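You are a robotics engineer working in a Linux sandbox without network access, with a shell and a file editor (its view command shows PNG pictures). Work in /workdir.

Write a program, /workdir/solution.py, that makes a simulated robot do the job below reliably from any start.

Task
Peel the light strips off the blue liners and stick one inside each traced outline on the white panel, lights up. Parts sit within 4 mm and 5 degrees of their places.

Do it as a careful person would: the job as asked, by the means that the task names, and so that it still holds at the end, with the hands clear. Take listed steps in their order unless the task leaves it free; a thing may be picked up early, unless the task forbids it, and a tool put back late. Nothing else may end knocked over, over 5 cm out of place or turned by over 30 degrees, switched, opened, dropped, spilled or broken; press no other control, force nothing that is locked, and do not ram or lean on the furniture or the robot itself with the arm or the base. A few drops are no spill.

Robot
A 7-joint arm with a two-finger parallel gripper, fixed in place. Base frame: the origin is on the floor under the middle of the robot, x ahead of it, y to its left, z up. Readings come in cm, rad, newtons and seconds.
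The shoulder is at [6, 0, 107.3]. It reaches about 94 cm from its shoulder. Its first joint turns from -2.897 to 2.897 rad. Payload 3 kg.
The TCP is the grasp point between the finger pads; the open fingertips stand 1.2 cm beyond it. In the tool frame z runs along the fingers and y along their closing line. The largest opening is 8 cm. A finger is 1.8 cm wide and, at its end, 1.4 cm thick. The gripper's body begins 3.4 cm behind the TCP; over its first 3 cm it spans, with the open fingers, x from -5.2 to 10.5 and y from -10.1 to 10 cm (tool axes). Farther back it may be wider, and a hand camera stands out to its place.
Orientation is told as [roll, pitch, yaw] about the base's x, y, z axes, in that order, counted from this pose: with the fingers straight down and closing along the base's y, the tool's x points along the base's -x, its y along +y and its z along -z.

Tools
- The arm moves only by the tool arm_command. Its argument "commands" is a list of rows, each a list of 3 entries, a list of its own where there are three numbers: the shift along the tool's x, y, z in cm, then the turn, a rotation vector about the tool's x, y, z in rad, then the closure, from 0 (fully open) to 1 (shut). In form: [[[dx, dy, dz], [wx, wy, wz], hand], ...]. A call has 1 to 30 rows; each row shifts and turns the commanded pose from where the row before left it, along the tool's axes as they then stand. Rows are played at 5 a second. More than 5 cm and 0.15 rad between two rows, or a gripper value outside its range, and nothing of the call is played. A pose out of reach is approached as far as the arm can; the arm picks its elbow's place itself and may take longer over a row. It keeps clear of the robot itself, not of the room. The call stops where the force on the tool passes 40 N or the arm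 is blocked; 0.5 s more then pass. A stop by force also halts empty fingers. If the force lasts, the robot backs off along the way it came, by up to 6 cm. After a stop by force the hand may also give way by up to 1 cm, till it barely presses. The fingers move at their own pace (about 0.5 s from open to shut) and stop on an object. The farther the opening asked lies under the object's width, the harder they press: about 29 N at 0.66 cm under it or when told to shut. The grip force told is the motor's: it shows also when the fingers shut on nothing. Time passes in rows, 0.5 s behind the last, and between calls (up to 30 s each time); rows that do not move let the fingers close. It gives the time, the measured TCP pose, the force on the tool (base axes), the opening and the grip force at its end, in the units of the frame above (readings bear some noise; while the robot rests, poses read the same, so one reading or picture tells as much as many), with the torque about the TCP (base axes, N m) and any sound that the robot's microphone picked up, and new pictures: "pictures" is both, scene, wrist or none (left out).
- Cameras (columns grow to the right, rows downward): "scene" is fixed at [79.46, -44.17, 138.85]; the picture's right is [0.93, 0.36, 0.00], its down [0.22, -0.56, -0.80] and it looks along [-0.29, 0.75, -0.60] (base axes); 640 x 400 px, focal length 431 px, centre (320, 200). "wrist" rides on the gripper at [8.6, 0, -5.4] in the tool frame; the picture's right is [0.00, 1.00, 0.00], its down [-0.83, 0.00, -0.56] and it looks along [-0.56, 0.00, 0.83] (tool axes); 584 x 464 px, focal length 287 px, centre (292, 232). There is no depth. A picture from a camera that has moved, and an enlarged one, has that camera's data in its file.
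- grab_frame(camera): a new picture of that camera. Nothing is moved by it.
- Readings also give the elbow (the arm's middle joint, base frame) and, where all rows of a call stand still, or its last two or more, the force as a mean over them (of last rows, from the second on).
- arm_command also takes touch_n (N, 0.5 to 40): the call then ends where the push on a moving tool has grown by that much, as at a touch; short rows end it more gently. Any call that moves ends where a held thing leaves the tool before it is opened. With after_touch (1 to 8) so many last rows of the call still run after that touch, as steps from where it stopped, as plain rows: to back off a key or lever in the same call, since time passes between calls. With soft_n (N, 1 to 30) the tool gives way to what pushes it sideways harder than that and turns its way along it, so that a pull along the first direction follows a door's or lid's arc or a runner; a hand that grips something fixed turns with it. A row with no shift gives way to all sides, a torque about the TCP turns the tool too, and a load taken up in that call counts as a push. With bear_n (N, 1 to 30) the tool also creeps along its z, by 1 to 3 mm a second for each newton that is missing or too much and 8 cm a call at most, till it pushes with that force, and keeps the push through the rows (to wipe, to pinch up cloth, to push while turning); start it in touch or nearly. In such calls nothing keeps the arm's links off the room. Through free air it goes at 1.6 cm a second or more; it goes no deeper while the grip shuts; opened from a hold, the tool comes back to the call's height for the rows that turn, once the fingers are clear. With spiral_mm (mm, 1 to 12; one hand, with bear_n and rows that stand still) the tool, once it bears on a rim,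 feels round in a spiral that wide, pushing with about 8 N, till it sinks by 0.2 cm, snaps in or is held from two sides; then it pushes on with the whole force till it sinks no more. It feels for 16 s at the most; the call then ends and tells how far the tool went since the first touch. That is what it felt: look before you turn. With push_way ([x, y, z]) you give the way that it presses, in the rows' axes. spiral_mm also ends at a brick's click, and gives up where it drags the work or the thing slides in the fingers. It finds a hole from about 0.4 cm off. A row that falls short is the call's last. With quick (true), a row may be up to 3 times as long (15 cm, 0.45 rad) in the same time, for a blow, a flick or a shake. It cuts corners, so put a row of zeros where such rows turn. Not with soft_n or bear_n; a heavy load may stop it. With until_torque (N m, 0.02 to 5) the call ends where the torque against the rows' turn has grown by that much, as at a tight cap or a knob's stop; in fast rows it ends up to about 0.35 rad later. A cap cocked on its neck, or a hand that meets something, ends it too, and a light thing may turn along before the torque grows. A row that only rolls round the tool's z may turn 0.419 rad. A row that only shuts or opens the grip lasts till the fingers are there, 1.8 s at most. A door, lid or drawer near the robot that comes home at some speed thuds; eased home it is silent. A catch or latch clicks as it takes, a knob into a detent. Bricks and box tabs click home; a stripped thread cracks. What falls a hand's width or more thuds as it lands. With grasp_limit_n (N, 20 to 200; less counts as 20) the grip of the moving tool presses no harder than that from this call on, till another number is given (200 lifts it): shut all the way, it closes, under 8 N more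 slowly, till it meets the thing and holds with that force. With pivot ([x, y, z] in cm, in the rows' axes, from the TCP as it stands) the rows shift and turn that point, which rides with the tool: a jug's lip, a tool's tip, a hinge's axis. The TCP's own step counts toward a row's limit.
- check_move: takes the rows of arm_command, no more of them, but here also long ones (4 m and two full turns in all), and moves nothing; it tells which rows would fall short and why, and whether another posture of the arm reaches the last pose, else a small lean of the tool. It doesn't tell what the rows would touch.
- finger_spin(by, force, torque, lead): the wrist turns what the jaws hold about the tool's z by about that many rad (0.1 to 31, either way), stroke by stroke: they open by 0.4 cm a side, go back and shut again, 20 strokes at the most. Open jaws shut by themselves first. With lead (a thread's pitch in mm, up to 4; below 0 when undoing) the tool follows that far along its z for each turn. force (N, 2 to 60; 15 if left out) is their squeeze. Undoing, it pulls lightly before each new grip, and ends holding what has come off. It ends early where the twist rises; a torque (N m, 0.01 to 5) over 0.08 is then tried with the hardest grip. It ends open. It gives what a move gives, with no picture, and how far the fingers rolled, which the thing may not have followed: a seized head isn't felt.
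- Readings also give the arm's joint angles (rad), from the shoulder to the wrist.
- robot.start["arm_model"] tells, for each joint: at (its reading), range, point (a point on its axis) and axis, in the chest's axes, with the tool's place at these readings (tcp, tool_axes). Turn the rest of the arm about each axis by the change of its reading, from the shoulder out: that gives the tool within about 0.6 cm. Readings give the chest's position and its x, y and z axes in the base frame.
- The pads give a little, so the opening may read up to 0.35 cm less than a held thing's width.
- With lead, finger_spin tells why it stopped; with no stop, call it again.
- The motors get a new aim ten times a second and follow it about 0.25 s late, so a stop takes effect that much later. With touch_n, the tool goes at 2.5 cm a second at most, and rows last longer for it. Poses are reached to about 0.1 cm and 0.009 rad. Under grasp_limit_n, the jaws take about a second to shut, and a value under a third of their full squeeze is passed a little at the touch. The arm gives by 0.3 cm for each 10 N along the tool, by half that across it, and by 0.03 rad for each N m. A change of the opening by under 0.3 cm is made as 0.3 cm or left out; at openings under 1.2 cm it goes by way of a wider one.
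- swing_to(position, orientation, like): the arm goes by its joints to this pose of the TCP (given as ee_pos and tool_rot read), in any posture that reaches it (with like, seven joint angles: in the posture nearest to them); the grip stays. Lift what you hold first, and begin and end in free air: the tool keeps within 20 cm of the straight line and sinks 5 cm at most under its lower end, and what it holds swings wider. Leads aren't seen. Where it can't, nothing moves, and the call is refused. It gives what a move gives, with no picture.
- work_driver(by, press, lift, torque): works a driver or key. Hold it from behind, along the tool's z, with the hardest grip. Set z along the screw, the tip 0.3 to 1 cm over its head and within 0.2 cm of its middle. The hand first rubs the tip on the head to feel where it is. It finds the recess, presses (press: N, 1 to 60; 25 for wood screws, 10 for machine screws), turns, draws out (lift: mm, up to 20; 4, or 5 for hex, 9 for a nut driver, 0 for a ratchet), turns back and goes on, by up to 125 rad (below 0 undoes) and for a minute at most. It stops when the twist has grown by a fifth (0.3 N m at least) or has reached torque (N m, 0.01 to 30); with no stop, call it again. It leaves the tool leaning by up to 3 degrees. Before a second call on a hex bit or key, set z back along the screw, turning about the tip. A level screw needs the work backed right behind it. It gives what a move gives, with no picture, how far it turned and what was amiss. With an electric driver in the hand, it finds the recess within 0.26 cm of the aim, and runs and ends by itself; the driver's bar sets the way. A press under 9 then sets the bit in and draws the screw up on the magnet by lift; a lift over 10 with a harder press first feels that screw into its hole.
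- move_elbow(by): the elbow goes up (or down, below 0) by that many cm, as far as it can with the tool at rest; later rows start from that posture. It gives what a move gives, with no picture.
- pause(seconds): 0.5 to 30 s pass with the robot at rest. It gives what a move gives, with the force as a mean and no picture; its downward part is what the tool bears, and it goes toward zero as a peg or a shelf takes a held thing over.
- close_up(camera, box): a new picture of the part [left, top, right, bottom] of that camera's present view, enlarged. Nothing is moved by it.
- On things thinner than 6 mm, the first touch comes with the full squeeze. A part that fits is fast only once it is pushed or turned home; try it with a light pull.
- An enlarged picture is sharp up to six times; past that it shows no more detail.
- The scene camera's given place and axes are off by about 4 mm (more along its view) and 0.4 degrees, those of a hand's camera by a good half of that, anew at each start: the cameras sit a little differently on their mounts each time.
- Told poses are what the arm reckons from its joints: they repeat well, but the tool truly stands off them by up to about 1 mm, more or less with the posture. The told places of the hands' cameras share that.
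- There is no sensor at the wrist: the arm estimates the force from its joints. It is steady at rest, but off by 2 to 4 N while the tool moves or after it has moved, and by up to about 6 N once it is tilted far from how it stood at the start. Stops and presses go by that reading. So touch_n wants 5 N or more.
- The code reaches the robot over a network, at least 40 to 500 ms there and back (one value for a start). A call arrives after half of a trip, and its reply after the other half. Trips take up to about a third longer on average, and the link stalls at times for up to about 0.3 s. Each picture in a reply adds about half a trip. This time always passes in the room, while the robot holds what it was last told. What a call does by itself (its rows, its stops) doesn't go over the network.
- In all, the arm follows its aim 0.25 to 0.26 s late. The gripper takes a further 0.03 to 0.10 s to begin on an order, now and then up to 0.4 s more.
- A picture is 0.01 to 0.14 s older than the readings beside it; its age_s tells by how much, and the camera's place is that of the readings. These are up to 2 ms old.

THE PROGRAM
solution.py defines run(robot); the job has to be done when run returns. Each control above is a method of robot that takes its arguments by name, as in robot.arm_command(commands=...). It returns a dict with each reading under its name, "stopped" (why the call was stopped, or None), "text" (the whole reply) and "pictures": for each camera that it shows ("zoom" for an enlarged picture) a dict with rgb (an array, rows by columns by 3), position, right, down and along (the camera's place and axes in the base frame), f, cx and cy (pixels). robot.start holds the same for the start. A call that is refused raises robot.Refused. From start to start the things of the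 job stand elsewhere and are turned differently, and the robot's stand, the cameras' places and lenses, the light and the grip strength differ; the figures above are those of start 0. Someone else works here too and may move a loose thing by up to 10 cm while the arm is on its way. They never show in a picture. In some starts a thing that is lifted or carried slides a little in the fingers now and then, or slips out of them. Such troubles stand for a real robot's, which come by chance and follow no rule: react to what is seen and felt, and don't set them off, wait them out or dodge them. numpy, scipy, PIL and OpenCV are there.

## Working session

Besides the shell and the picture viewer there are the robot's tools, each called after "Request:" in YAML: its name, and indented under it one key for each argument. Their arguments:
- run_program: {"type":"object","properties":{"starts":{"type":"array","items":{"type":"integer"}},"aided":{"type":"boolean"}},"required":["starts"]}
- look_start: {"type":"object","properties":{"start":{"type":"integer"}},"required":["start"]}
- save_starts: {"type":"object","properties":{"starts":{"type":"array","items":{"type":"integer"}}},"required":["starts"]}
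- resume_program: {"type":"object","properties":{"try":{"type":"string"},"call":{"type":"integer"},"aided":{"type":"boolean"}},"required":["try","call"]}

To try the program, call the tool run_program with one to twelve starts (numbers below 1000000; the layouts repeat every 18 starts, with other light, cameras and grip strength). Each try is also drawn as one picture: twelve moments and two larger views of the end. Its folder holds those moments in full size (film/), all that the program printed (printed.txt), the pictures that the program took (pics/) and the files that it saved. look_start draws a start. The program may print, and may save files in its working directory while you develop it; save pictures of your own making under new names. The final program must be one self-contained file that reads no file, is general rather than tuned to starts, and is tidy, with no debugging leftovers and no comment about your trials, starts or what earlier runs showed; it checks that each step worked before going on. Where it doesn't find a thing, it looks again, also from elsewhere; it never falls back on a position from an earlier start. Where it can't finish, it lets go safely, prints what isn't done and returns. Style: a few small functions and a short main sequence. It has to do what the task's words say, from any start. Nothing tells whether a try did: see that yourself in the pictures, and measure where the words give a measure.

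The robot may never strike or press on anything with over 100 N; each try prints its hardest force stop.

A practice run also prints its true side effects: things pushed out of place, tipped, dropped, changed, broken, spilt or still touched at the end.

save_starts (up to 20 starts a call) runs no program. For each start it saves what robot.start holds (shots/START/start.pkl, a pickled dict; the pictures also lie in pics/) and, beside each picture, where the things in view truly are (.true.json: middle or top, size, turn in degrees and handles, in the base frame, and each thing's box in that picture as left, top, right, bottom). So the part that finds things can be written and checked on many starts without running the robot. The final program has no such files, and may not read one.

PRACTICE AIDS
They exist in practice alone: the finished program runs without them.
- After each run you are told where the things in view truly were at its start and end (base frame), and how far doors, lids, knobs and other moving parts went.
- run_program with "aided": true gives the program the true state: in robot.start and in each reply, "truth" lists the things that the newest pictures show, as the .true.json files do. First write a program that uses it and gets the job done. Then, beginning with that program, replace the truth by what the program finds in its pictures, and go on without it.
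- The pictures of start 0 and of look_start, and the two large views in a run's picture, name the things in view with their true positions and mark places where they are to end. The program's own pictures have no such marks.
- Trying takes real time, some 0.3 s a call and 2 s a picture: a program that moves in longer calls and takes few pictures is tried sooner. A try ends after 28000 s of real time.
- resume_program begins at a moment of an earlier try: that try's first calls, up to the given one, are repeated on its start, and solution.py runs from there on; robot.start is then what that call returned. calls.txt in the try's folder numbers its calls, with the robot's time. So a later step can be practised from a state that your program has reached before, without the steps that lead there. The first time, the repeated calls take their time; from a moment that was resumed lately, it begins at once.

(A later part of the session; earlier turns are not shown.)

```bash
cd /workdir; grep -v "  cmd" runs/010_start9/log.txt | grep -v "PLACE" | cut -c1-190 | awk 'NR<=14 || NR>=50' | head -90
```

```text
[34 46s] SURVEY cpu 7 mount [-0.1   0.04  0.11] [ 0.06 -0.06  0.03] panel [62.6  40.88 74.9 ] -45.0 54.1 21.3 liner [49.6  27.76 74.16] 53.3 13.0 13 13
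[34 46s]   STRIP 7[64.99  5.04 75.06] yaw 5.8 slope -0.1  | err [-0.11  0.14 -0.24] -0.2 tilt 0
[34 46s]   STRIP 7[60.99 11.78 75.15] yaw 43.6 slope -0.0  | err [-0.11  0.08 -0.15] -0.4 tilt 0
[34 46s]   STRIP 7[25.34 48.1  74.9 ] yaw -1.6 slope 0.3  | err [-0.16 -0.   -0.1 ] 0.4 tilt 0
[34 46s]   STRIP 3[36.07 46.97 75.14] yaw -5.1 slope 0.1  | err [-0.13 -0.03 -0.16] -0.1 tilt 0
[34 46s]   STRIP 7[38.44 38.82 75.05] yaw -162.3 slope 0.4  | err [-0.26  0.12 -0.25] 0.7 tilt 0
[34 46s]   STRIP 3[43.52 21.71 75.03] yaw 151.4 slope -0.4  | err [0.02 0.01 0.03] 0.4 tilt 0
[34 46s]   STRIP 7[56.96 20.33 75.15] yaw 45.0 slope 0.2  | err [-0.14  0.03 -0.15] 0.0 tilt 0
[34 46s]   STRIP 7[53.98 23.3  75.18] yaw 44.9 slope -0.1  | err [-0.12 -0.   -0.12] -0.1 tilt 0
[34 46s]   STRIP 7[48.06 29.24 75.13] yaw 45.0 slope 0.1  | err [-0.14  0.04 -0.17] -0.0 tilt 0
[34 46s]   STRIP 7[45.08 32.22 75.14] yaw 45.0 slope 0.2  | err [-0.12  0.02 -0.16] -0.0 tilt 0
[34 46s]   STRIP 3[87.61 51.07 74.97] yaw 29.9 slope -1.8  | err [10.91 38.97 -0.23] -2.1 tilt 12
[34 46s]   STRIP 3[81.32 59.02 75.72] yaw 116.5 slope 4.1  | err [45.12 12.02  0.42] -58.5 tilt 0
[34 46s]   STRIP 3[88.5  58.1  74.17] yaw -40.7 slope 1.6  | err [11.8  46.   -1.03] -72.7 tilt 12
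[185 243s] INSPECT 7[25.37 48.11 74.86] yaw -1.6 slope -0.0  | err [-0.13  0.01 -0.14] 0.4 tilt 0 misfit 26.36 map 13 stray 0
[185 243s] TAKE 7[25.37 48.11 74.86] yaw -1.6 slope -0.0 cost 0.6 width 1.2 room 0.6 offset 0.5 z axis [ 0.  0. -1.] goal 7[72.85 33.44 75.9 ] yaw 45.0 slope 0.0 room 0.6
[192 253s] HELD 7[72.85 33.56 78.42] yaw 44.6 slope 0.2  | err [-0.05  0.06 -0.18] -0.4 tilt 0 slid [-0.05  0.07  0.02] [ 0.   -0.35 -0.25]
[203 267s] INSPECT 7[72.83 33.45 75.84] yaw 45.2 slope 0.2  | err [-0.07  0.05 -0.16] 0.2 tilt 0 misfit 0.04 map 12 stray 8
[203 267s] FILL True 7[72.85 33.44 75.9 ] yaw 45.0 slope 0.0 cpu 0.4
[207 272s] INSPECT 3[43.39 21.71 74.86] yaw 151.0 slope -0.3  | err [-0.11  0.01 -0.14] -0.0 tilt 0 misfit 32.55 map 11 stray 0
[207 272s] TAKE 3[43.39 21.71 74.86] yaw 151.0 slope -0.3 cost 0.3 width 5.0 room 0.6 offset 0.0 z axis [ 0.  0. -1.] goal 3[75.4  23.98 75.9 ] yaw 135.0 slope -0.0 room 0.6
[215 283s] HELD 3[75.39 24.   78.21] yaw 134.3 slope -0.4  | err [-0.11 -0.   -0.19] -0.7 tilt 0 slid [0.04 0.09 0.04] [-0.43 -0.01  0.28]
[226 296s] INSPECT 3[75.56 23.9  75.84] yaw -43.7 slope 0.3  | err [-0.14  0.1  -0.16] -0.7 tilt 0 misfit 0.21 map 11 stray 9
[226 296s] TAKE 3[75.56 23.9  75.84] yaw -43.7 slope 0.3 cost 0.3 width 5.0 room 0.6 offset 0.0 z axis [ 0.  0. -1.] goal 3[75.4  23.98 75.9 ] yaw -45.0 slope 0.0 room 0.6
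[233 304s] HELD 3[75.33 24.03 78.45] yaw -44.5 slope -0.3  | err [-0.17  0.03 -0.15] 0.5 tilt 0 slid [ 0.01  0.09 -0.04] [-0.14  0.    0.33]
[244 318s] INSPECT 3[75.4  23.88 75.85] yaw 134.7 slope 0.1  | err [-0.1  -0.02 -0.15] -0.3 tilt 0 misfit 0.11 map 11 stray 10
[244 318s] FILL True 3[75.4  23.98 75.9 ] yaw -45.0 slope 0.0 cpu 0.6
[248 323s] INSPECT 3[36.1  46.93 75.2 ] yaw 174.9 slope 0.2  | err [-0.1  -0.07 -0.1 ] -0.1 tilt 0 misfit 45.7 map 11 stray 0
[248 323s] TAKE 3[36.1  46.93 75.2 ] yaw 174.9 slope 0.2 cost 1.6 width 5.0 room 0.28 offset 0.0 z axis [ 0.  0. -1.] goal 3[78.86 27.45 75.9 ] yaw 135.1 slope -0.0 room 0.6
[256 335s] HELD 3[78.75 27.38 78.36] yaw 134.8 slope -0.5  | err [-0.15 -0.02 -0.14] -0.2 tilt 0 slid [0.04 0.05 0.04] [-0.4  -0.01  0.54]
[267 348s] INSPECT 3[78.85 27.43 75.85] yaw -44.4 slope -0.0  | err [-0.15  0.03 -0.15] -0.4 tilt 0 misfit 0.04 map 11 stray 6
[267 348s] FILL True 3[78.86 27.45 75.9 ] yaw -44.9 slope 0.0 cpu 0.3
[267 348s] FILL False 3[82.33 30.91 75.9 ] yaw -45.0 slope 0.0 cpu 0.1
[271 354s] INSPECT 7[33.34 33.02 75.01] yaw 131.0 slope 0.1  | err [-0.16 -0.08 -0.09] -0.0 tilt 15 misfit 33.26 map 11 stray 0
[271 354s] TAKE 7[33.34 33.02 75.01] yaw 131.0 slope 0.1 cost 1.4 width 1.2 room 0.6 offset -2.5 z axis [ 0.  0. -1.] goal 7[76.39 29.91 75.9 ] yaw 45.0 slope 0.0 room 0.6
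[278 365s] HELD 7[76.35 30.1  78.09] yaw 45.2 slope 0.5  | err [-0.05  0.1  -0.21] 0.2 tilt 0 slid [-0.05  0.09  0.21] [ 0.01  0.17 -0.45]
[289 378s] INSPECT 7[76.31 29.79 75.86] yaw 44.6 slope 0.1  | err [-0.09 -0.01 -0.14] -0.4 tilt 0 misfit 0.16 map 11 stray 6
[289 378s] FILL True 7[76.39 29.91 75.9 ] yaw 45.0 slope 0.0 cpu 0.4
[328 430s] SEARCH False
[328 430s] FILL False 17[57.11 35.33 75.9 ] yaw -45.0 slope 0.0 cpu 0.6
[337 442s] UNFINISHED 2 [ 0.11  0.08  0.08  0.06  0.08  0.08  0.08  0.06  0.09  0.05 -1.    0.16 -1.  ]
[341 449s] INSPECT 3[76.6  12.24 75.04] yaw 30.6 slope 0.7  | err [-0.1   0.14 -0.16] -1.4 tilt 12 misfit 14.8 map 14 stray 11
[341 449s] TAKE 3[76.6  12.24 75.04] yaw 30.6 slope 0.7 cost 2.7 width 5.0 room 0.6 offset 0.0 z axis [ 0.  0. -1.] goal 3[66.55 10.81 75.16] yaw 45.0 slope -0.0 room 0.6
[348 457s] HELD 3[66.55 10.88 78.49] yaw 44.1 slope 0.8  | err [-0.15  0.18 -0.21] -1.9 tilt 12 slid [ 0.03 -0.02 -0.04] [-0.92 -0.02 -1.04]
[359 471s] INSPECT 3[66.74 10.62 75.13] yaw -135.1 slope 0.1  | err [-0.06  0.02 -0.17] -0.1 tilt 0 misfit 18.99 map 14 stray 5
[359 471s] TAKE 3[66.74 10.62 75.13] yaw -135.1 slope 0.1 cost 2.6 width 5.0 room 0.6 offset 0.0 z axis [ 0.  0. -1.] goal 3[66.55 10.81 75.16] yaw -135.0 slope 0.0 room 0.6
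[366 479s] HELD 3[66.56 10.79 78.47] yaw -134.4 slope -0.4  | err [-0.04  0.09 -0.13] 0.6 tilt 0 slid [ 0.01 -0.01 -0.01] [-0.14  0.    0.09]
[377 493s] INSPECT 3[66.54 10.8  75.15] yaw -135.0 slope 0.0  | err [-0.06  0.   -0.15] 0.0 tilt 0 misfit 18.09 map 14 stray 5
[377 493s] TAKE 3[66.54 10.8  75.15] yaw -135.0 slope 0.0 cost 2.6 width 5.0 room 0.6 offset 0.0 z axis [ 0.  0. -1.] goal 3[66.55 10.81 75.16] yaw -135.0 slope 0.0 room 0.6
[384 502s] HELD 3[66.65 10.79 78.36] yaw -135.3 slope 0.2  | err [-0.05  0.09 -0.14] -0.3 tilt 0 slid [-0.03  0.01 -0.01] [ 0.41 -0.   -0.19]
[395 515s] INSPECT 3[66.6  10.77 75.1 ] yaw -134.4 slope -0.2  | err [-0.1   0.07 -0.2 ] 0.6 tilt 0 misfit 18.08 map 14 stray 6
[395 515s] TAKE 3[66.6  10.77 75.1 ] yaw -134.4 slope -0.2 cost 2.6 width 5.0 room 0.6 offset 0.0 z axis [ 0.  0. -1.] goal 3[66.55 10.81 75.16] yaw -135.0 slope 0.0 room 0.6
[403 525s] HELD 3[66.58 10.79 78.42] yaw -135.1 slope 0.0  | err [-0.02  0.09 -0.18] -0.1 tilt 0 slid [ 0.01 -0.01 -0.05] [0.32 0.   0.12]
[414 538s] INSPECT 3[66.56 10.79 75.11] yaw 45.5 slope 0.1  | err [-0.04 -0.01 -0.19] 0.5 tilt 0 misfit 18.09 map 14 stray 7
[414 538s] TAKE 3[66.56 10.79 75.11] yaw 45.5 slope 0.1 cost 3.4 width 1.2 room 0.6 offset 0.0 z axis [ 0.  0. -1.] goal 3[66.55 10.81 75.16] yaw 45.0 slope -0.0 room 0.6
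[422 550s] HELD 3[66.48 10.87 78.36] yaw 44.9 slope 0.9  | err [-0.12  0.07 -0.24] -0.1 tilt 0 slid [-0.01  0.11 -0.01] [ 0.   -0.1  -0.54]
[433 563s] INSPECT 3[66.5  10.71 75.13] yaw 44.9 slope 0.1  | err [-0.1   0.01 -0.17] -0.1 tilt 0 misfit 19.01 map 14 stray 3
[433 563s] TAKE 3[66.5  10.71 75.13] yaw 44.9 slope 0.1 cost 2.6 width 5.0 room 0.6 offset 0.0 z axis [ 0.  0. -1.] goal 3[66.55 10.81 75.16] yaw 45.0 slope -0.0 room 0.6
[441 576s] HELD 3[66.58 10.8  78.43] yaw 44.6 slope -0.4  | err [-0.02  0.1  -0.17] -0.4 tilt 1 slid [-0.03  0.   -0.03] [-0.34 -0.    0.3 ]
[452 590s] INSPECT 3[66.5  10.74 75.12] yaw -134.6 slope 0.0  | err [-0.1   0.04 -0.18] 0.4 tilt 0 misfit 18.17 map 14 stray 7
[452 590s] TAKE 3[66.5  10.74 75.12] yaw -134.6 slope 0.0 cost 3.4 width 1.2 room 0.6 offset 0.0 z axis [ 0.  0. -1.] goal 3[66.55 10.81 75.16] yaw -135.0 slope 0.0 room 0.6
[460 601s] HELD 3[66.56 10.89 78.49] yaw -135.0 slope -0.7  | err [-0.04  0.09 -0.21] -0.0 tilt 0 slid [-0.06  0.04  0.01] [-0.   -0.03  0.4 ]
[471 615s] INSPECT 3[66.55 10.73 75.1 ] yaw 45.0 slope 0.2  | err [-0.05  0.03 -0.2 ] -0.0 tilt 0 misfit 18.98 map 14 stray 3
[471 615s] TAKE 3[66.55 10.73 75.1 ] yaw 45.0 slope 0.2 cost 2.6 width 5.0 room 0.6 offset 0.0 z axis [ 0.  0. -1.] goal 3[66.55 10.81 75.16] yaw 45.0 slope -0.0 room 0.6
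[479 627s] HELD 3[66.53 10.74 78.56] yaw 45.2 slope 0.0  | err [-0.07  0.04 -0.14] 0.2 tilt 0 slid [ 0.01  0.   -0.02] [0.23 0.   0.28]
[490 641s] INSPECT 3[66.59 10.8  75.14] yaw 44.7 slope 0.1  | err [-0.01 -0.   -0.16] 0.7 tilt 0 misfit 18.89 map 14 stray 5
[490 641s] TAKE 3[66.59 10.8  75.14] yaw 44.7 slope 0.1 cost 2.6 width 5.0 room 0.6 offset 0.0 z axis [ 0.  0. -1.] goal 3[66.55 10.81 75.16] yaw 45.0 slope -0.0 room 0.6
[497 649s] HELD 3[66.58 10.78 78.46] yaw 45.0 slope 0.1  | err [-0.02  0.08 -0.14] 0.0 tilt 0 slid [ 0.01 -0.    0.  ] [-0.14  0.    0.01]
[508 663s] INSPECT 3[66.52 10.78 75.15] yaw 45.0 slope 0.1  | err [ 0.02  0.08 -0.15] -0.0 tilt 0 misfit 18.95 map 14 stray 5
[508 663s] TAKE 3[66.52 10.78 75.15] yaw 45.0 slope 0.1 cost 2.6 width 5.0 room 0.6 offset 0.0 z axis [ 0.  0. -1.] goal 3[66.55 10.81 75.16] yaw 45.0 slope -0.0 room 0.6
[515 672s] HELD 3[66.48 10.87 78.54] yaw 45.1 slope 0.0  | err [-0.12  0.07 -0.16] 0.1 tilt 0 slid [ 0.09 -0.02 -0.01] [ 0.14 -0.    0.03]
[526 686s] INSPECT 3[66.6  10.81 75.13] yaw 44.9 slope 0.1  | err [-0.1   0.11 -0.17] -0.1 tilt 0 misfit 18.89 map 14 stray 7
[526 686s] TAKE 3[66.6  10.81 75.13] yaw 44.9 slope 0.1 cost 3.4 width 1.2 room 0.6 offset 0.0 z axis [ 0.  0. -1.] goal 3[66.55 10.81 75.16] yaw 45.0 slope -0.0 room 0.6
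[534 697s] HELD 3[66.59 10.94 78.35] yaw 45.0 slope 0.6  | err [-0.01  0.14 -0.25] -0.0 tilt 0 slid [-0.13  0.08  0.11] [ 0.    0.07 -0.49]
[545 711s] INSPECT 3[66.45 10.67 75.12] yaw 45.0 slope 0.2  | err [-0.05  0.07 -0.18] 0.0 tilt 0 misfit 18.24 map 14 stray 4
[545 711s] TAKE 3[66.45 10.67 75.12] yaw 45.0 slope 0.2 cost 2.6 width 5.0 room 0.6 offset 0.0 z axis [ 0.  0. -1.] goal 3[66.55 10.81 75.16] yaw 45.0 slope -0.0 room 0.6
[553 723s] HELD 3[66.61 10.72 78.47] yaw 44.9 slope -0.9  | err [ 0.01  0.02 -0.13] -0.1 tilt 1 slid [-0.08 -0.01 -0.03] [-0.03 -0.    0.46]
[559 732s] FILL False 3[82.33 30.91 75.9 ] yaw -45.0 slope 0.0 cpu 6.1
[597 783s] SEARCH False
[597 783s] FILL False 17[57.11 35.33 75.9 ] yaw -45.0 slope 0.0 cpu 0.7
[606 796s] UNFINISHED 2 [ 0.11  0.07  0.09  0.05  0.08  0.08  0.07  0.05  0.08  0.04 -1.    0.15 -1.  ]
[606 796s] FILL False 3[82.33 30.91 75.9 ] yaw -45.0 slope 0.0 cpu 0.2
[643 840s] SEARCH False
[643 840s] FILL False 17[57.11 35.33 75.9 ] yaw -45.0 slope 0.0 cpu 0.7
[652 850s] UNFINISHED 2 [ 0.08  0.08  0.06  0.08  0.07  0.08  0.07  0.05  0.08  0.02 -1.    0.18 -1.  ]
[652 850s] PRINT Not done: the short strip at [82.3 30.9].
[652 850s] PRINT Not done: the underline strip at [57.1 35.3].
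```

```bash
cd /workdir && grep -v "  cmd" runs/010_start2/log.txt | grep -v "PLACE" | cut -c1-200 | awk 'NR==1 || /PRINT|FILL False|SEARCH|UNFIN/ || (NR>=15 && NR<=200)' | grep -v "FILL True" | cut -c1-170 | head -62
```

```text
[37 45s] SURVEY cpu 8 mount [-0.33  0.16  0.5 ] [-0.1  -0.14 -0.04] panel [52.14 37.31 74.92] -45.0 54.0 21.1 liner [39.01 24.19 74.16] 53.0 13.0 13 15
[37 45s]   STRIP 3[69.05 13.04 74.89] yaw 48.2 slope -0.1  | err [-0.15  0.04 -0.11] 0.2 tilt 0
[37 45s]   STRIP 3[78.77 45.8  76.79] yaw -47.2 slope -3.4  | err [ 9.57 32.8   1.79] 84.8 tilt 0
[41 55s] INSPECT 7[34.5  28.61 75.19] yaw 45.0 slope 0.2  | err [-0.1   0.01 -0.11] 0.0 tilt 0 misfit 20.96 map 15 stray 5
[41 55s] TAKE 7[34.5  28.61 75.19] yaw 45.0 slope 0.2 cost 0.0 width 1.2 room 0.6 offset 0.0 z axis [ 0.  0. -1.] goal 7[37.87 54.2  75.92] yaw 61.0 slope 0.0 room 0.6
[48 64s] HELD 7[37.79 54.16 78.49] yaw 61.0 slope 0.4  | err [-0.11 -0.04 -0.21] -0.0 tilt 0 slid [0.04 0.02 0.02] [ 0.    0.11 -0.03]
[59 77s] INSPECT 7[37.9  54.17 75.88] yaw 60.9 slope 0.1  | err [-0.1  -0.03 -0.12] -0.1 tilt 0 misfit 0.06 map 15 stray 0
[62 80s] INSPECT 7[39.13 27.6  75.19] yaw 45.0 slope 0.5  | err [-0.07 -0.   -0.11] -0.0 tilt 1 misfit 17.96 map 15 stray 0
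[62 80s] TAKE 7[39.13 27.6  75.19] yaw 45.0 slope 0.5 cost 0.2 width 1.2 room 0.6 offset 0.0 z axis [ 0.  0. -1.] goal 7[41.13 50.94 75.92] yaw 29.2 slope 0.0 room 0.6
[69 89s] HELD 7[40.99 50.89 78.52] yaw 29.5 slope 0.0  | err [-0.11 -0.01 -0.18] 0.5 tilt 0 slid [ 0.07 -0.02  0.  ] [-0.    0.07  0.36]
[80 101s] INSPECT 7[41.07 50.95 75.86] yaw 29.5 slope 0.0  | err [-0.13 -0.05 -0.14] 0.5 tilt 0 misfit 0.08 map 15 stray 0
[83 105s] INSPECT 7[46.39 16.74 75.18] yaw 45.0 slope 0.2  | err [-0.11 -0.06 -0.12] 0.0 tilt 0 misfit 20.59 map 15 stray 0
[83 105s] TAKE 7[46.39 16.74 75.18] yaw 45.0 slope 0.2 cost 0.2 width 1.2 room 0.6 offset 0.0 z axis [ 0.  0. -1.] goal 7[44.37 47.7  75.92] yaw 61.0 slope 0.0 room 0.6
[90 114s] HELD 7[44.29 47.72 78.49] yaw 61.0 slope 0.2  | err [-0.11 -0.08 -0.11] 0.0 tilt 0 slid [ 0.01  0.03 -0.  ] [ 0.    0.   -0.05]
[101 127s] INSPECT 7[44.49 47.72 75.88] yaw 60.9 slope 0.1  | err [-0.11 -0.08 -0.12] -0.1 tilt 0 misfit 0.12 map 15 stray 1
[104 130s] INSPECT 7[49.33 13.77 75.16] yaw 45.0 slope 0.2  | err [-0.07 -0.03 -0.14] 0.0 tilt 0 misfit 20.64 map 15 stray 0
[104 130s] TAKE 7[49.33 13.77 75.16] yaw 45.0 slope 0.2 cost 0.2 width 1.2 room 0.6 offset 0.0 z axis [ 0.  0. -1.] goal 7[47.62 44.46 75.92] yaw 29.5 slope 0.0 room 0.6
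[111 139s] HELD 7[47.72 44.41 78.57] yaw 29.7 slope 0.1  | err [-0.08 -0.09 -0.13] -0.3 tilt 0 slid [ 0.02 -0.02 -0.01] [-0.    0.18  0.05]
[122 151s] INSPECT 7[47.67 44.44 75.88] yaw 29.4 slope 0.1  | err [-0.13 -0.06 -0.12] 0.4 tilt 0 misfit 0.06 map 15 stray 0
[128 158s] INSPECT 7[14.53 43.69 75.04] yaw 108.8 slope -1.3  | err [-0.07 -0.01 -0.16] -0.2 tilt 2 misfit 29.57 map 15 stray 6
[128 158s] TAKE 7[14.53 43.69 75.04] yaw 108.8 slope -1.3 cost 0.2 width 1.2 room 0.6 offset 0.0 z axis [ 0.  0. -1.] goal 7[52.23 39.88 75.92] yaw 45.0 slope 0.0 room 0.
[135 167s] HELD 7[52.19 39.84 78.59] yaw 45.1 slope 0.2  | err [-0.11 -0.06 -0.21] 0.1 tilt 1 slid [0.05 0.02 0.06] [-0.    0.13 -0.01]
[146 180s] INSPECT 7[52.15 39.88 75.83] yaw 45.1 slope 0.2  | err [-0.15 -0.02 -0.17] 0.1 tilt 0 misfit 0.09 map 15 stray 4
[149 183s] INSPECT 7[31.52 31.56 75.16] yaw 45.0 slope 0.2  | err [-0.08 -0.04 -0.14] 0.0 tilt 0 misfit 20.72 map 15 stray 7
[149 183s] TAKE 7[31.52 31.56 75.16] yaw 45.0 slope 0.2 cost 0.3 width 1.2 room 0.55 offset 0.0 z axis [ 0.  0. -1.] goal 7[55.77 36.34 75.92] yaw 45.0 slope 0.0 room 0.6
[157 192s] HELD 7[55.72 36.42 78.43] yaw 45.1 slope 0.2  | err [-0.08 -0.08 -0.17] 0.1 tilt 0 slid [-0.02 -0.    0.03] [-0.   -0.02  0.02]
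[168 205s] INSPECT 7[55.75 36.34 75.85] yaw 45.1 slope 0.0  | err [-0.05 -0.06 -0.15] 0.1 tilt 0 misfit 0.03 map 14 stray 7
[171 208s] INSPECT 7[29.18 34.58 75.15] yaw 39.3 slope 0.2  | err [-0.12 -0.02 -0.15] 0.3 tilt 0 misfit 20.51 map 14 stray 8
[171 208s] TAKE 7[29.18 34.58 75.15] yaw 39.3 slope 0.2 cost 0.3 width 1.2 room 0.6 offset 0.0 z axis [ 0.  0. -1.] goal 7[59.02 33.09 75.92] yaw 77.1 slope 0.0 room 0.6
[178 217s] HELD 7[59.04 33.07 78.36] yaw 77.0 slope 0.2  | err [-0.06 -0.03 -0.14] 0.0 tilt 0 slid [-0.01  0.03 -0.02] [ 0.    0.09 -0.16]
[189 230s] INSPECT 7[59.03 33.08 75.86] yaw 77.1 slope 0.1  | err [-0.07 -0.02 -0.14] 0.1 tilt 0 misfit 0.02 map 14 stray 11
[192 233s] INSPECT 7[60.14  3.89 74.99] yaw 54.8 slope 0.2  | err [-0.16  0.09 -0.21] -0.2 tilt 21 misfit 23.55 map 14 stray 0
[192 233s] TAKE 7[60.14  3.89 74.99] yaw 54.8 slope 0.2 cost 0.5 width 1.2 room 0.6 offset 0.5 z axis [ 0.  0. -1.] goal 7[62.27 29.84 75.92] yaw 45.0 slope 0.0 room 0.6
[199 242s] HELD 7[62.3  29.81 78.35] yaw 45.4 slope -2.0  | err [-0.1   0.01 -0.15] 0.4 tilt 3 slid [-0.03  0.   -0.03] [0.02 0.05 1.93]
[210 254s] INSPECT 7[62.27 29.84 75.86] yaw 44.8 slope 0.1  | err [-0.13 -0.06 -0.14] -0.2 tilt 0 misfit 0.02 map 13 stray 7
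[214 260s] INSPECT 3[23.96 44.35 75.19] yaw 167.4 slope 0.0  | err [-0.04 -0.05 -0.11] 0.4 tilt 0 misfit 47.43 map 13 stray 5
[214 260s] TAKE 3[23.96 44.35 75.19] yaw 167.4 slope 0.0 cost 0.2 width 5.0 room 0.6 offset 0.0 z axis [ 0.  0. -1.] goal 3[64.81 20.37 75.92] yaw 135.1 slope -0.0 room 0
[221 270s] HELD 3[64.71 20.28 78.53] yaw 135.4 slope -0.3  | err [-0.09 -0.02 -0.17] 0.4 tilt 0 slid [0.07 0.02 0.02] [0.28 0.   0.12]
[232 283s] INSPECT 3[64.87 20.34 75.86] yaw 134.9 slope 0.0  | err [-0.13 -0.06 -0.14] -0.1 tilt 0 misfit 0.07 map 13 stray 0
[235 287s] INSPECT 3[47.54  6.64 75.17] yaw 70.1 slope 0.1  | err [-0.16  0.04 -0.13] 0.1 tilt 0 misfit 24.51 map 13 stray 1
[235 287s] TAKE 3[47.54  6.64 75.17] yaw 70.1 slope 0.1 cost 0.3 width 5.0 room 0.6 offset 0.0 z axis [ 0.  0. -1.] goal 3[68.28 23.84 75.92] yaw 135.1 slope -0.0 room 0.
[242 297s] HELD 3[68.24 23.83 78.5 ] yaw 135.1 slope 0.0  | err [-0.16 -0.07 -0.1 ] 0.1 tilt 0 slid [0.02 0.01 0.  ] [ 0.18 -0.   -0.07]
[253 309s] INSPECT 3[68.32 23.9  75.87] yaw 134.9 slope 0.1  | err [-0.08  0.   -0.13] -0.1 tilt 0 misfit 0.08 map 13 stray 9
[256 315s] PRINT the arm did not reach its aim; looking again
[261 319s] PRINT the arm did not reach its aim; looking again
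[266 323s] PRINT the arm did not reach its aim; looking again
[271 327s] PRINT the arm did not reach its aim; looking again
[276 331s] PRINT the arm did not reach its aim; looking again
[281 335s] PRINT the arm did not reach its aim; looking again
[286 339s] PRINT the arm did not reach its aim; looking again
[291 343s] PRINT the arm did not reach its aim; looking again
[296 347s] PRINT the arm did not reach its aim; looking again
[301 351s] PRINT the arm did not reach its aim; looking again
[306 355s] PRINT the arm did not reach its aim; looking again
[311 359s] PRINT the arm did not reach its aim; looking again
[312 360s] FILL False 3[71.75 27.31 75.92] yaw -45.0 slope 0.0 cpu 0.6
[316 363s] PRINT the arm did not reach its aim; looking again
[319 366s] PRINT the arm did not reach its aim; looking again
[322 368s] PRINT the arm did not reach its aim; looking again
[325 370s] PRINT the arm did not reach its aim; looking again
[328 373s] PRINT the arm did not reach its aim; looking again
[331 375s] PRINT the arm did not reach its aim; looking again
```

```bash
cd /workdir && grep -v "  cmd" runs/010_start5/log.txt | grep -v "PLACE" | cut -c1-200 | awk 'NR==1 || /PRINT|FILL False|SEARCH|UNFIN/ || (NR>=15 && NR<=24)' | cut -c1-190 | head -40
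```

```text
[34 46s] SURVEY cpu 8 mount [ 0.05 -0.19  0.16] [-0.27 -0.42 -0.13] panel [44.97 44.34 74.93] -45.0 54.0 21.1 liner [32.1  30.97 74.23] 52.3 12.8 13 18
[34 46s]   STRIP 3[77.26 44.45 74.71] yaw 130.7 slope 1.1  | err [17.86 26.95 -0.39] -77.3 tilt 15
[34 46s]   STRIP 3[77.59 46.61 75.57] yaw -23.2 slope 5.0  | err [18.19 29.11  0.47] -51.2 tilt 15
[34 46s]   STRIP 3[71.36 54.87 75.13] yaw -10.8 slope 0.2  | err [11.96 37.37  0.03] -38.8 tilt 15
[34 46s]   STRIP 3[72.11 48.52 77.18] yaw 133.7 slope 1.0  | err [12.71 31.02  2.08] -74.3 tilt 15
[34 46s]   STRIP 3[75.11 51.   76.76] yaw 133.5 slope -0.4  | err [15.71 33.5   1.66] -74.5 tilt 15
[38 56s] INSPECT 7[42.32 20.85 75.22] yaw 45.0 slope 0.2  | err [-0.08 -0.05 -0.08] 0.0 tilt 0 misfit 20.6 map 18 stray 0
[38 56s] TAKE 7[42.32 20.85 75.22] yaw 45.0 slope 0.2 cost 0.1 width 1.2 room 0.6 offset 0.0 z axis [ 0.  0. -1.] goal 7[30.85 61.31 75.93] yaw 60.9 slope 0.0 room 0.6
[45 65s] HELD 7[30.85 61.28 78.39] yaw 61.0 slope 0.1  | err [-0.05 -0.02 -0.11] -0.0 tilt 0 slid [-0.01  0.01  0.18] [-0.   -0.15  0.11]
[56 78s] INSPECT 7[30.81 61.34 75.93] yaw 60.9 slope -0.1  | err [-0.09 -0.06 -0.07] -0.1 tilt 0 misfit 0.05 map 18 stray 0
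[56 78s] FILL True 7[30.85 61.31 75.93] yaw 60.9 slope 0.0 cpu 0.7
[282 365s] PRINT stopped in row 6: the held thing left the tool; the commanded pose is now the measured one; looking again
[292 375s] SEARCH True
[375 487s] SEARCH False
[375 487s] FILL False 17[39.48 38.79 75.93] yaw -45.0 slope 0.0 cpu 1.2
[384 498s] UNFINISHED 2 [-1.    0.12  0.09  0.07  0.04  0.03  0.04  0.07  0.11  0.08  0.15  0.15 -1.  ]
[421 544s] SEARCH False
[421 544s] FILL False 7[30.85 61.31 75.93] yaw 60.9 slope 0.0 cpu 0.6
[457 583s] SEARCH False
[457 583s] FILL False 17[39.48 38.79 75.93] yaw -45.0 slope 0.0 cpu 0.6
[466 594s] UNFINISHED 2 [-1.    0.14  0.05  0.06  0.06  0.13  0.02  0.02  0.1   0.08  0.17  0.14 -1.  ]
[503 638s] SEARCH False
[503 638s] FILL False 7[30.85 61.31 75.93] yaw 60.9 slope 0.0 cpu 0.7
[539 677s] SEARCH False
[539 677s] FILL False 17[39.48 38.79 75.93] yaw -45.0 slope 0.0 cpu 0.7
[548 688s] UNFINISHED 2 [-1.    0.14  0.07  0.07  0.06  0.11  0.05  0.1   0.09  0.08  0.16  0.12 -1.  ]
[548 688s] PRINT Not done: the long strip at [30.9 61.3].
[548 688s] PRINT Not done: the underline strip at [39.5 38.8].
```

```bash
cd /workdir && awk -F'[][ ]' '$2>=252 && $2<=262' runs/010_start2/log.txt | cut -c1-420; echo; awk -F'[][ ]' '$2>=311 && $2<=318' runs/010_start2/log.txt | cut -c1-420; echo ======; awk -F'[][ ]' '$2>=255 && $2<=384' runs/010_start5/log.txt | grep -v "  cmd" | cut -c1-220
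```

```text
[253 309s] INSPECT 3[68.32 23.9  75.87] yaw 134.9 slope 0.1  | err [-0.08  0.   -0.13] -0.1 tilt 0 misfit 0.08 map 13 stray 9
[253 309s] FILL True 3[68.28 23.84 75.92] yaw -44.9 slope 0.0 cpu 0.3
[254 314s]   cmd 13 [29.58, 9.57, 81.95] [0.002, -0.009, 1.042] F [0.7, 2.1, -0.5] op 6.21 q [2.442, 0.799, -1.52, 3.023, 1.518, 0.803, -1.585] 
[255 314s]   cmd 3 [29.59, 9.57, 81.94] [0.002, -0.005, 1.042] F [0.5, 2.0, -0.5] op 6.21 q [2.44, 0.799, -1.518, 3.021, 1.513, 0.803, -1.583] 
[256 315s]   cmd 3 [29.59, 9.57, 81.94] [0.002, -0.005, 1.042] F [0.6, 2.0, -0.4] op 6.21 q [2.44, 0.799, -1.518, 3.021, 1.513, 0.803, -1.583] 
[256 315s] PRINT the arm did not reach its aim; looking again
[257 316s]   cmd 1 [29.59, 9.57, 81.94] [0.002, -0.005, 1.042] F [0.6, 2.0, -0.5] op 6.21 q [2.44, 0.799, -1.518, 3.021, 1.513, 0.803, -1.583] 
[258 317s]   cmd 1 [29.59, 9.57, 81.94] [0.002, -0.005, 1.042] F [0.6, 2.1, -0.4] op 6.21 q [2.44, 0.799, -1.518, 3.021, 1.513, 0.803, -1.583] 
[259 318s]   cmd 3 [29.59, 9.57, 81.94] [0.002, -0.005, 1.042] F [0.6, 2.0, -0.5] op 6.21 q [2.44, 0.799, -1.518, 3.021, 1.513, 0.803, -1.583] 
[260 318s]   cmd 3 [29.59, 9.57, 81.94] [0.002, -0.005, 1.042] F [0.6, 2.1, -0.5] op 6.21 q [2.44, 0.799, -1.518, 3.021, 1.513, 0.803, -1.583] 
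[261 319s]   cmd 3 [29.59, 9.57, 81.94] [0.002, -0.005, 1.042] F [0.6, 2.0, -0.5] op 6.21 q [2.44, 0.799, -1.518, 3.021, 1.513, 0.803, -1.583] 
[261 319s] PRINT the arm did not reach its aim; looking again
[262 320s]   cmd 1 [29.59, 9.57, 81.94] [0.002, -0.005, 1.042] F [0.7, 2.0, -0.4] op 6.21 q [2.44, 0.799, -1.518, 3.021, 1.513, 0.803, -1.583] 

[311 359s]   cmd 3 [29.59, 9.57, 81.94] [0.002, -0.005, 1.042] F [0.7, 1.9, -0.4] op 6.21 q [2.44, 0.799, -1.518, 3.021, 1.513, 0.803, -1.583] 
[311 359s] PRINT the arm did not reach its aim; looking again
[312 360s]   cmd 1 [29.59, 9.57, 81.94] [0.002, -0.005, 1.042] F [0.6, 1.9, -0.4] op 6.21 q [2.44, 0.799, -1.518, 3.021, 1.513, 0.803, -1.583] 
[312 360s] FILL False 3[71.75 27.31 75.92] yaw -45.0 slope 0.0 cpu 0.6
[313 361s]   cmd 1 [29.59, 9.57, 81.94] [0.002, -0.005, 1.042] F [0.8, 2.0, -0.4] op 8.0 q [2.44, 0.799, -1.518, 3.021, 1.513, 0.803, -1.583] 
[314 362s]   cmd 4 [29.59, 9.57, 81.94] [0.002, -0.005, 1.042] F [0.7, 2.0, -0.5] op 8.0 q [2.44, 0.799, -1.518, 3.021, 1.513, 0.803, -1.583] 
[315 362s]   cmd 4 [29.59, 9.57, 81.94] [0.002, -0.005, 1.042] F [0.6, 1.9, -0.5] op 8.0 q [2.44, 0.799, -1.518, 3.021, 1.513, 0.803, -1.583] 
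[316 363s]   cmd 4 [29.59, 9.57, 81.94] [0.002, -0.005, 1.042] F [0.6, 2.0, -0.4] op 8.0 q [2.44, 0.799, -1.518, 3.021, 1.513, 0.803, -1.583] 
[316 363s] PRINT the arm did not reach its aim; looking again
[317 364s]   cmd 4 [29.59, 9.57, 81.94] [0.002, -0.005, 1.042] F [0.7, 2.0, -0.5] op 8.0 q [2.44, 0.799, -1.518, 3.021, 1.513, 0.803, -1.583] 
[318 365s]   cmd 4 [29.59, 9.57, 81.94] [0.002, -0.005, 1.042] F [0.9, 2.0, -0.5] op 8.0 q [2.44, 0.799, -1.518, 3.021, 1.513, 0.803, -1.583] 
======
[262 340s] HELD 3[57.8  27.47 78.46] yaw 134.6 slope -0.2  | err [-0.2  -0.13 -0.14] -0.4 tilt 15 slid [0.05 0.05 0.02] [-0.27 -0.    0.12]
[273 352s] INSPECT 3[57.89 27.56 75.93] yaw 135.3 slope -0.1  | err [-0.11 -0.04 -0.07] 0.3 tilt 0 misfit 0.15 map 15 stray 0
[273 352s] FILL True 3[57.82 27.44 75.93] yaw 135.0 slope 0.0 cpu 0.6
[277 357s] INSPECT 7[27.44 35.72 75.21] yaw 45.0 slope 0.0  | err [-0.06  0.02 -0.09] 0.0 tilt 0 misfit 21.0 map 15 stray 4
[277 357s] TAKE 7[27.44 35.72 75.21] yaw 45.0 slope 0.0 cost 1.0 width 1.2 room 0.6 offset 2.5 z axis [ 0.  0. -1.] goal 7[58.79 33.34 75.93] yaw 45.0 slope 0.0 room 0.6
[282 365s] PRINT stopped in row 6: the held thing left the tool; the commanded pose is now the measured one; looking again
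[292 375s] SEARCH True
[296 380s] INSPECT 7[25.8  56.83 75.89] yaw 60.7 slope 0.1  | err [-0.1   0.03 -0.11] -0.3 tilt 0 misfit 6.76 map 15 stray 0
[296 380s] TAKE 7[25.8  56.83 75.89] yaw 60.7 slope 0.1 cost 1.0 width 1.2 room 0.6 offset 2.5 z axis [ 0.  0. -1.] goal 7[58.79 33.34 75.93] yaw 45.0 slope 0.0 room 0.6
[303 389s] HELD 7[58.75 33.39 78.44] yaw 45.2 slope -0.1  | err [-0.05 -0.01 -0.06] 0.2 tilt 0 slid [ 0.05  0.02 -0.07] [0.   0.31 0.2 ]
[314 402s] INSPECT 7[58.84 33.34 75.9 ] yaw 44.5 slope 0.2  | err [-0.06  0.04 -0.1 ] -0.5 tilt 0 misfit 0.09 map 13 stray 0
[314 402s] FILL True 7[58.79 33.34 75.93] yaw 45.0 slope 0.0 cpu 0.7
[317 406s] INSPECT 17[69.71 10.9  75.1 ] yaw 11.7 slope -0.6  | err [ 0.01 -0.   -0.1 ] -0.3 tilt 1 misfit 48.46 map 13 stray 2
[317 406s] TAKE 17[69.71 10.9  75.1 ] yaw 11.7 slope -0.6 cost 0.5 width 1.2 room 0.6 offset 0.0 z axis [ 0.  0. -1.] goal 17[39.48 38.79 75.93] yaw 135.0 slope -0.0 room 0.6
[324 418s] HELD 17[39.41 38.67 80.99] yaw 134.8 slope -0.1  | err [ 0.01 -0.03 -0.11] -0.2 tilt 1 slid [0.01 0.05 0.  ] [-0.   -0.09 -0.06]
[336 430s] INSPECT None  misfit None map 12 stray 4
[375 487s] SEARCH False
[375 487s] FILL False 17[39.48 38.79 75.93] yaw -45.0 slope 0.0 cpu 1.2
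[384 498s] UNFINISHED 2 [-1.    0.12  0.09  0.07  0.04  0.03  0.04  0.07  0.11  0.08  0.15  0.15 -1.  ]
```

View /workdir/runs/010_start5/film.png

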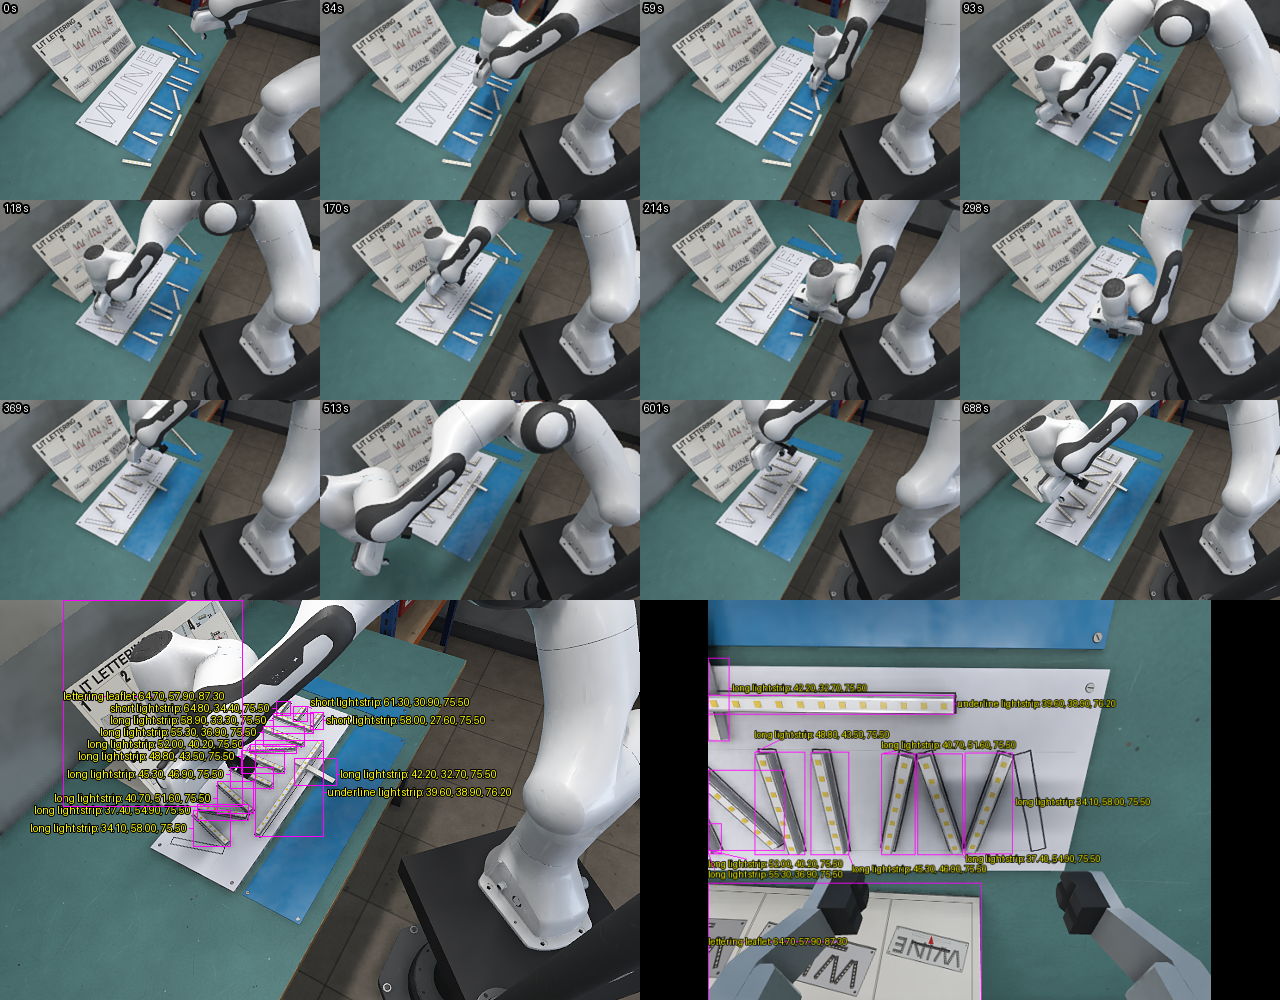

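```bash
cd /workdir && cat > dev/show.py <<'E'
import pickle, sys, cv2, numpy as np
def load(run):
    P = pickle.load(open(f"/workdir/runs/{run}/pics.pkl","rb"))
    for p in P: p["rgb"] = cv2.imdecode(p["png"], cv2.IMREAD_COLOR)
    return P
if __name__ == "__main__":
    P = load(sys.argv[1]); calls = [int(a) for a in sys.argv[2:]]
    ims = []
    for c in calls:
        p = min(P, key=lambda p: abs(p["call"]-c)); im = p["rgb"][..., ::-1].copy()
        cv2.putText(im, str(p["call"]), (5,20), 0, 0.7, (0,0,255), 2); ims.append(im)
    while len(ims) % 2: ims.append(ims[0]*0)
    cv2.imwrite("/workdir/dev/view.png", np.vstack([np.hstack(ims[i:i+2]) for i in range(0,len(ims),2)]))
E
python3 dev/show.py 010_start5 292 324 336 381; awk -F'[][ ]' '$2>=277 && $2<=286' runs/010_start5/log.txt | cut -c1-220; grep STRIP runs/010_start2/log.txt | cut -c1-120
```

```text
[277 357s] INSPECT 7[27.44 35.72 75.21] yaw 45.0 slope 0.0  | err [-0.06  0.02 -0.09] 0.0 tilt 0 misfit 21.0 map 15 stray 4
[277 357s] TAKE 7[27.44 35.72 75.21] yaw 45.0 slope 0.0 cost 1.0 width 1.2 room 0.6 offset 2.5 z axis [ 0.  0. -1.] goal 7[58.79 33.34 75.93] yaw 45.0 slope 0.0 room 0.6
[278 358s]   cmd 2 [29.19, 37.48, 77.27] [-0.007, 0.002, 0.783] F [1.2, -0.1, 0.9] op 2.42 q [0.726, 0.386, 0.22, 2.545, -0.382, 0.239, 0.518] 
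[279 361s]   cmd 9 [29.2, 37.52, 75.61] [-0.007, 0.0, 0.783] F [0.7, -1.5, 1.2] op 2.42 q [0.763, 0.436, 0.176, 2.525, -0.414, 0.202, 0.546] 
[280 362s]   cmd 1 [29.22, 37.49, 75.61] [-0.007, 0.0, 0.783] F [0.9, -1.3, 1.0] op 1.12 q [0.761, 0.436, 0.176, 2.527, -0.415, 0.201, 0.545] 
[281 363s]   cmd 2 [29.25, 37.39, 78.99] [-0.007, -0.002, 0.784] F [0.4, -0.5, 0.2] op 1.12 q [0.689, 0.332, 0.264, 2.562, -0.342, 0.274, 0.485] 
[282 365s]   cmd 9 [49.49, 36.06, 78.92] [0.002, 0.0, 0.787] F [2.1, -0.1, -0.2] op 0.0 q [0.422, 0.553, 0.25, 2.138, -0.279, 0.48, 0.098] stopped in row 6: the held thing left the tool; the commanded pose is now the mea
[282 365s] PRINT stopped in row 6: the held thing left the tool; the commanded pose is now the measured one; looking again
[283 366s]   cmd 2 [49.46, 36.0, 81.95] [0.0, -0.004, 0.787] F [0.8, -1.1, -0.3] op 0.0 q [0.403, 0.48, 0.274, 2.159, -0.251, 0.529, 0.079] 
[284 367s]   cmd 1 [49.47, 36.01, 81.96] [0.0, -0.003, 0.785] F [0.8, -1.0, -0.1] op 2.99 q [0.403, 0.48, 0.274, 2.159, -0.251, 0.529, 0.079] 
[285 368s]   cmd 1 [49.47, 36.01, 81.96] [0.0, -0.003, 0.785] F [0.6, -1.0, -0.1] op 8.01 q [0.403, 0.48, 0.274, 2.159, -0.251, 0.529, 0.079] 
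[286 369s]   cmd 4 [49.5, 36.07, 90.02] [0.0, -0.003, 0.787] F [0.5, -0.6, 1.0] op 8.01 q [0.358, 0.307, 0.337, 2.164, -0.159, 0.688, 0.016] 
[37 45s]   STRIP 17[78.92  5.31 75.07] yaw 78.6 slope 0.8  | err [-0.08  0.01 -0.13] -0.4 tilt 1
[37 45s]   STRIP 7[60.13  3.94 75.  ] yaw 54.7 slope -0.1  | err [-0.17  0.14 -0.2 ] -0.3 tilt 21
[37 45s]   STRIP 3[47.64  6.58 75.08] yaw 70.0 slope -0.2  | err [-0.06 -0.02 -0.22] -0.0 tilt 0
[37 45s]   STRIP 7[14.5  43.71 74.99] yaw 108.7 slope -0.9  | err [-0.1   0.01 -0.21] -0.3 tilt 2
[37 45s]   STRIP 3[23.95 44.39 75.11] yaw -12.4 slope -0.0  | err [-0.05 -0.01 -0.19] 0.6 tilt 0
[37 45s]   STRIP 3[21.79  6.81 75.28] yaw 152.7 slope 3.3  | err [-25.91   0.21  -0.02] 82.7 tilt 0
[37 45s]   STRIP 3[19.94 12.81 75.48] yaw 47.4 slope -3.6  | err [-27.76   6.21   0.18] -22.6 tilt 0
[37 45s]   STRIP 7[49.36 13.79 75.18] yaw 45.0 slope -0.1  | err [-0.04 -0.01 -0.12] -0.0 tilt 0
[37 45s]   STRIP 7[46.4  16.75 75.17] yaw 45.1 slope 0.2  | err [-0.1  -0.05 -0.13] 0.1 tilt 0
[37 45s]   STRIP 7[34.5  28.61 75.2 ] yaw 45.2 slope -0.2  | err [-0.1   0.01 -0.1 ] 0.2 tilt 0
[37 45s]   STRIP 7[31.53 31.57 75.21] yaw 45.2 slope -0.1  | err [-0.07 -0.03 -0.09] 0.2 tilt 0
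[37 45s]   STRIP 7[29.19 34.62 75.19] yaw 39.4 slope -0.0  | err [-0.11  0.02 -0.11] 0.4 tilt 0
[37 45s]   STRIP 7[39.16 27.63 75.14] yaw 45.0 slope 0.9  | err [-0.04  0.03 -0.16] -0.0 tilt 1
[37 45s]   STRIP 3[69.05 13.04 74.89] yaw 48.2 slope -0.1  | err [-0.15  0.04 -0.11] 0.2 tilt 0
[37 45s]   STRIP 3[78.77 45.8  76.79] yaw -47.2 slope -3.4  | err [ 9.57 32.8   1.79] 84.8 tilt 0
```

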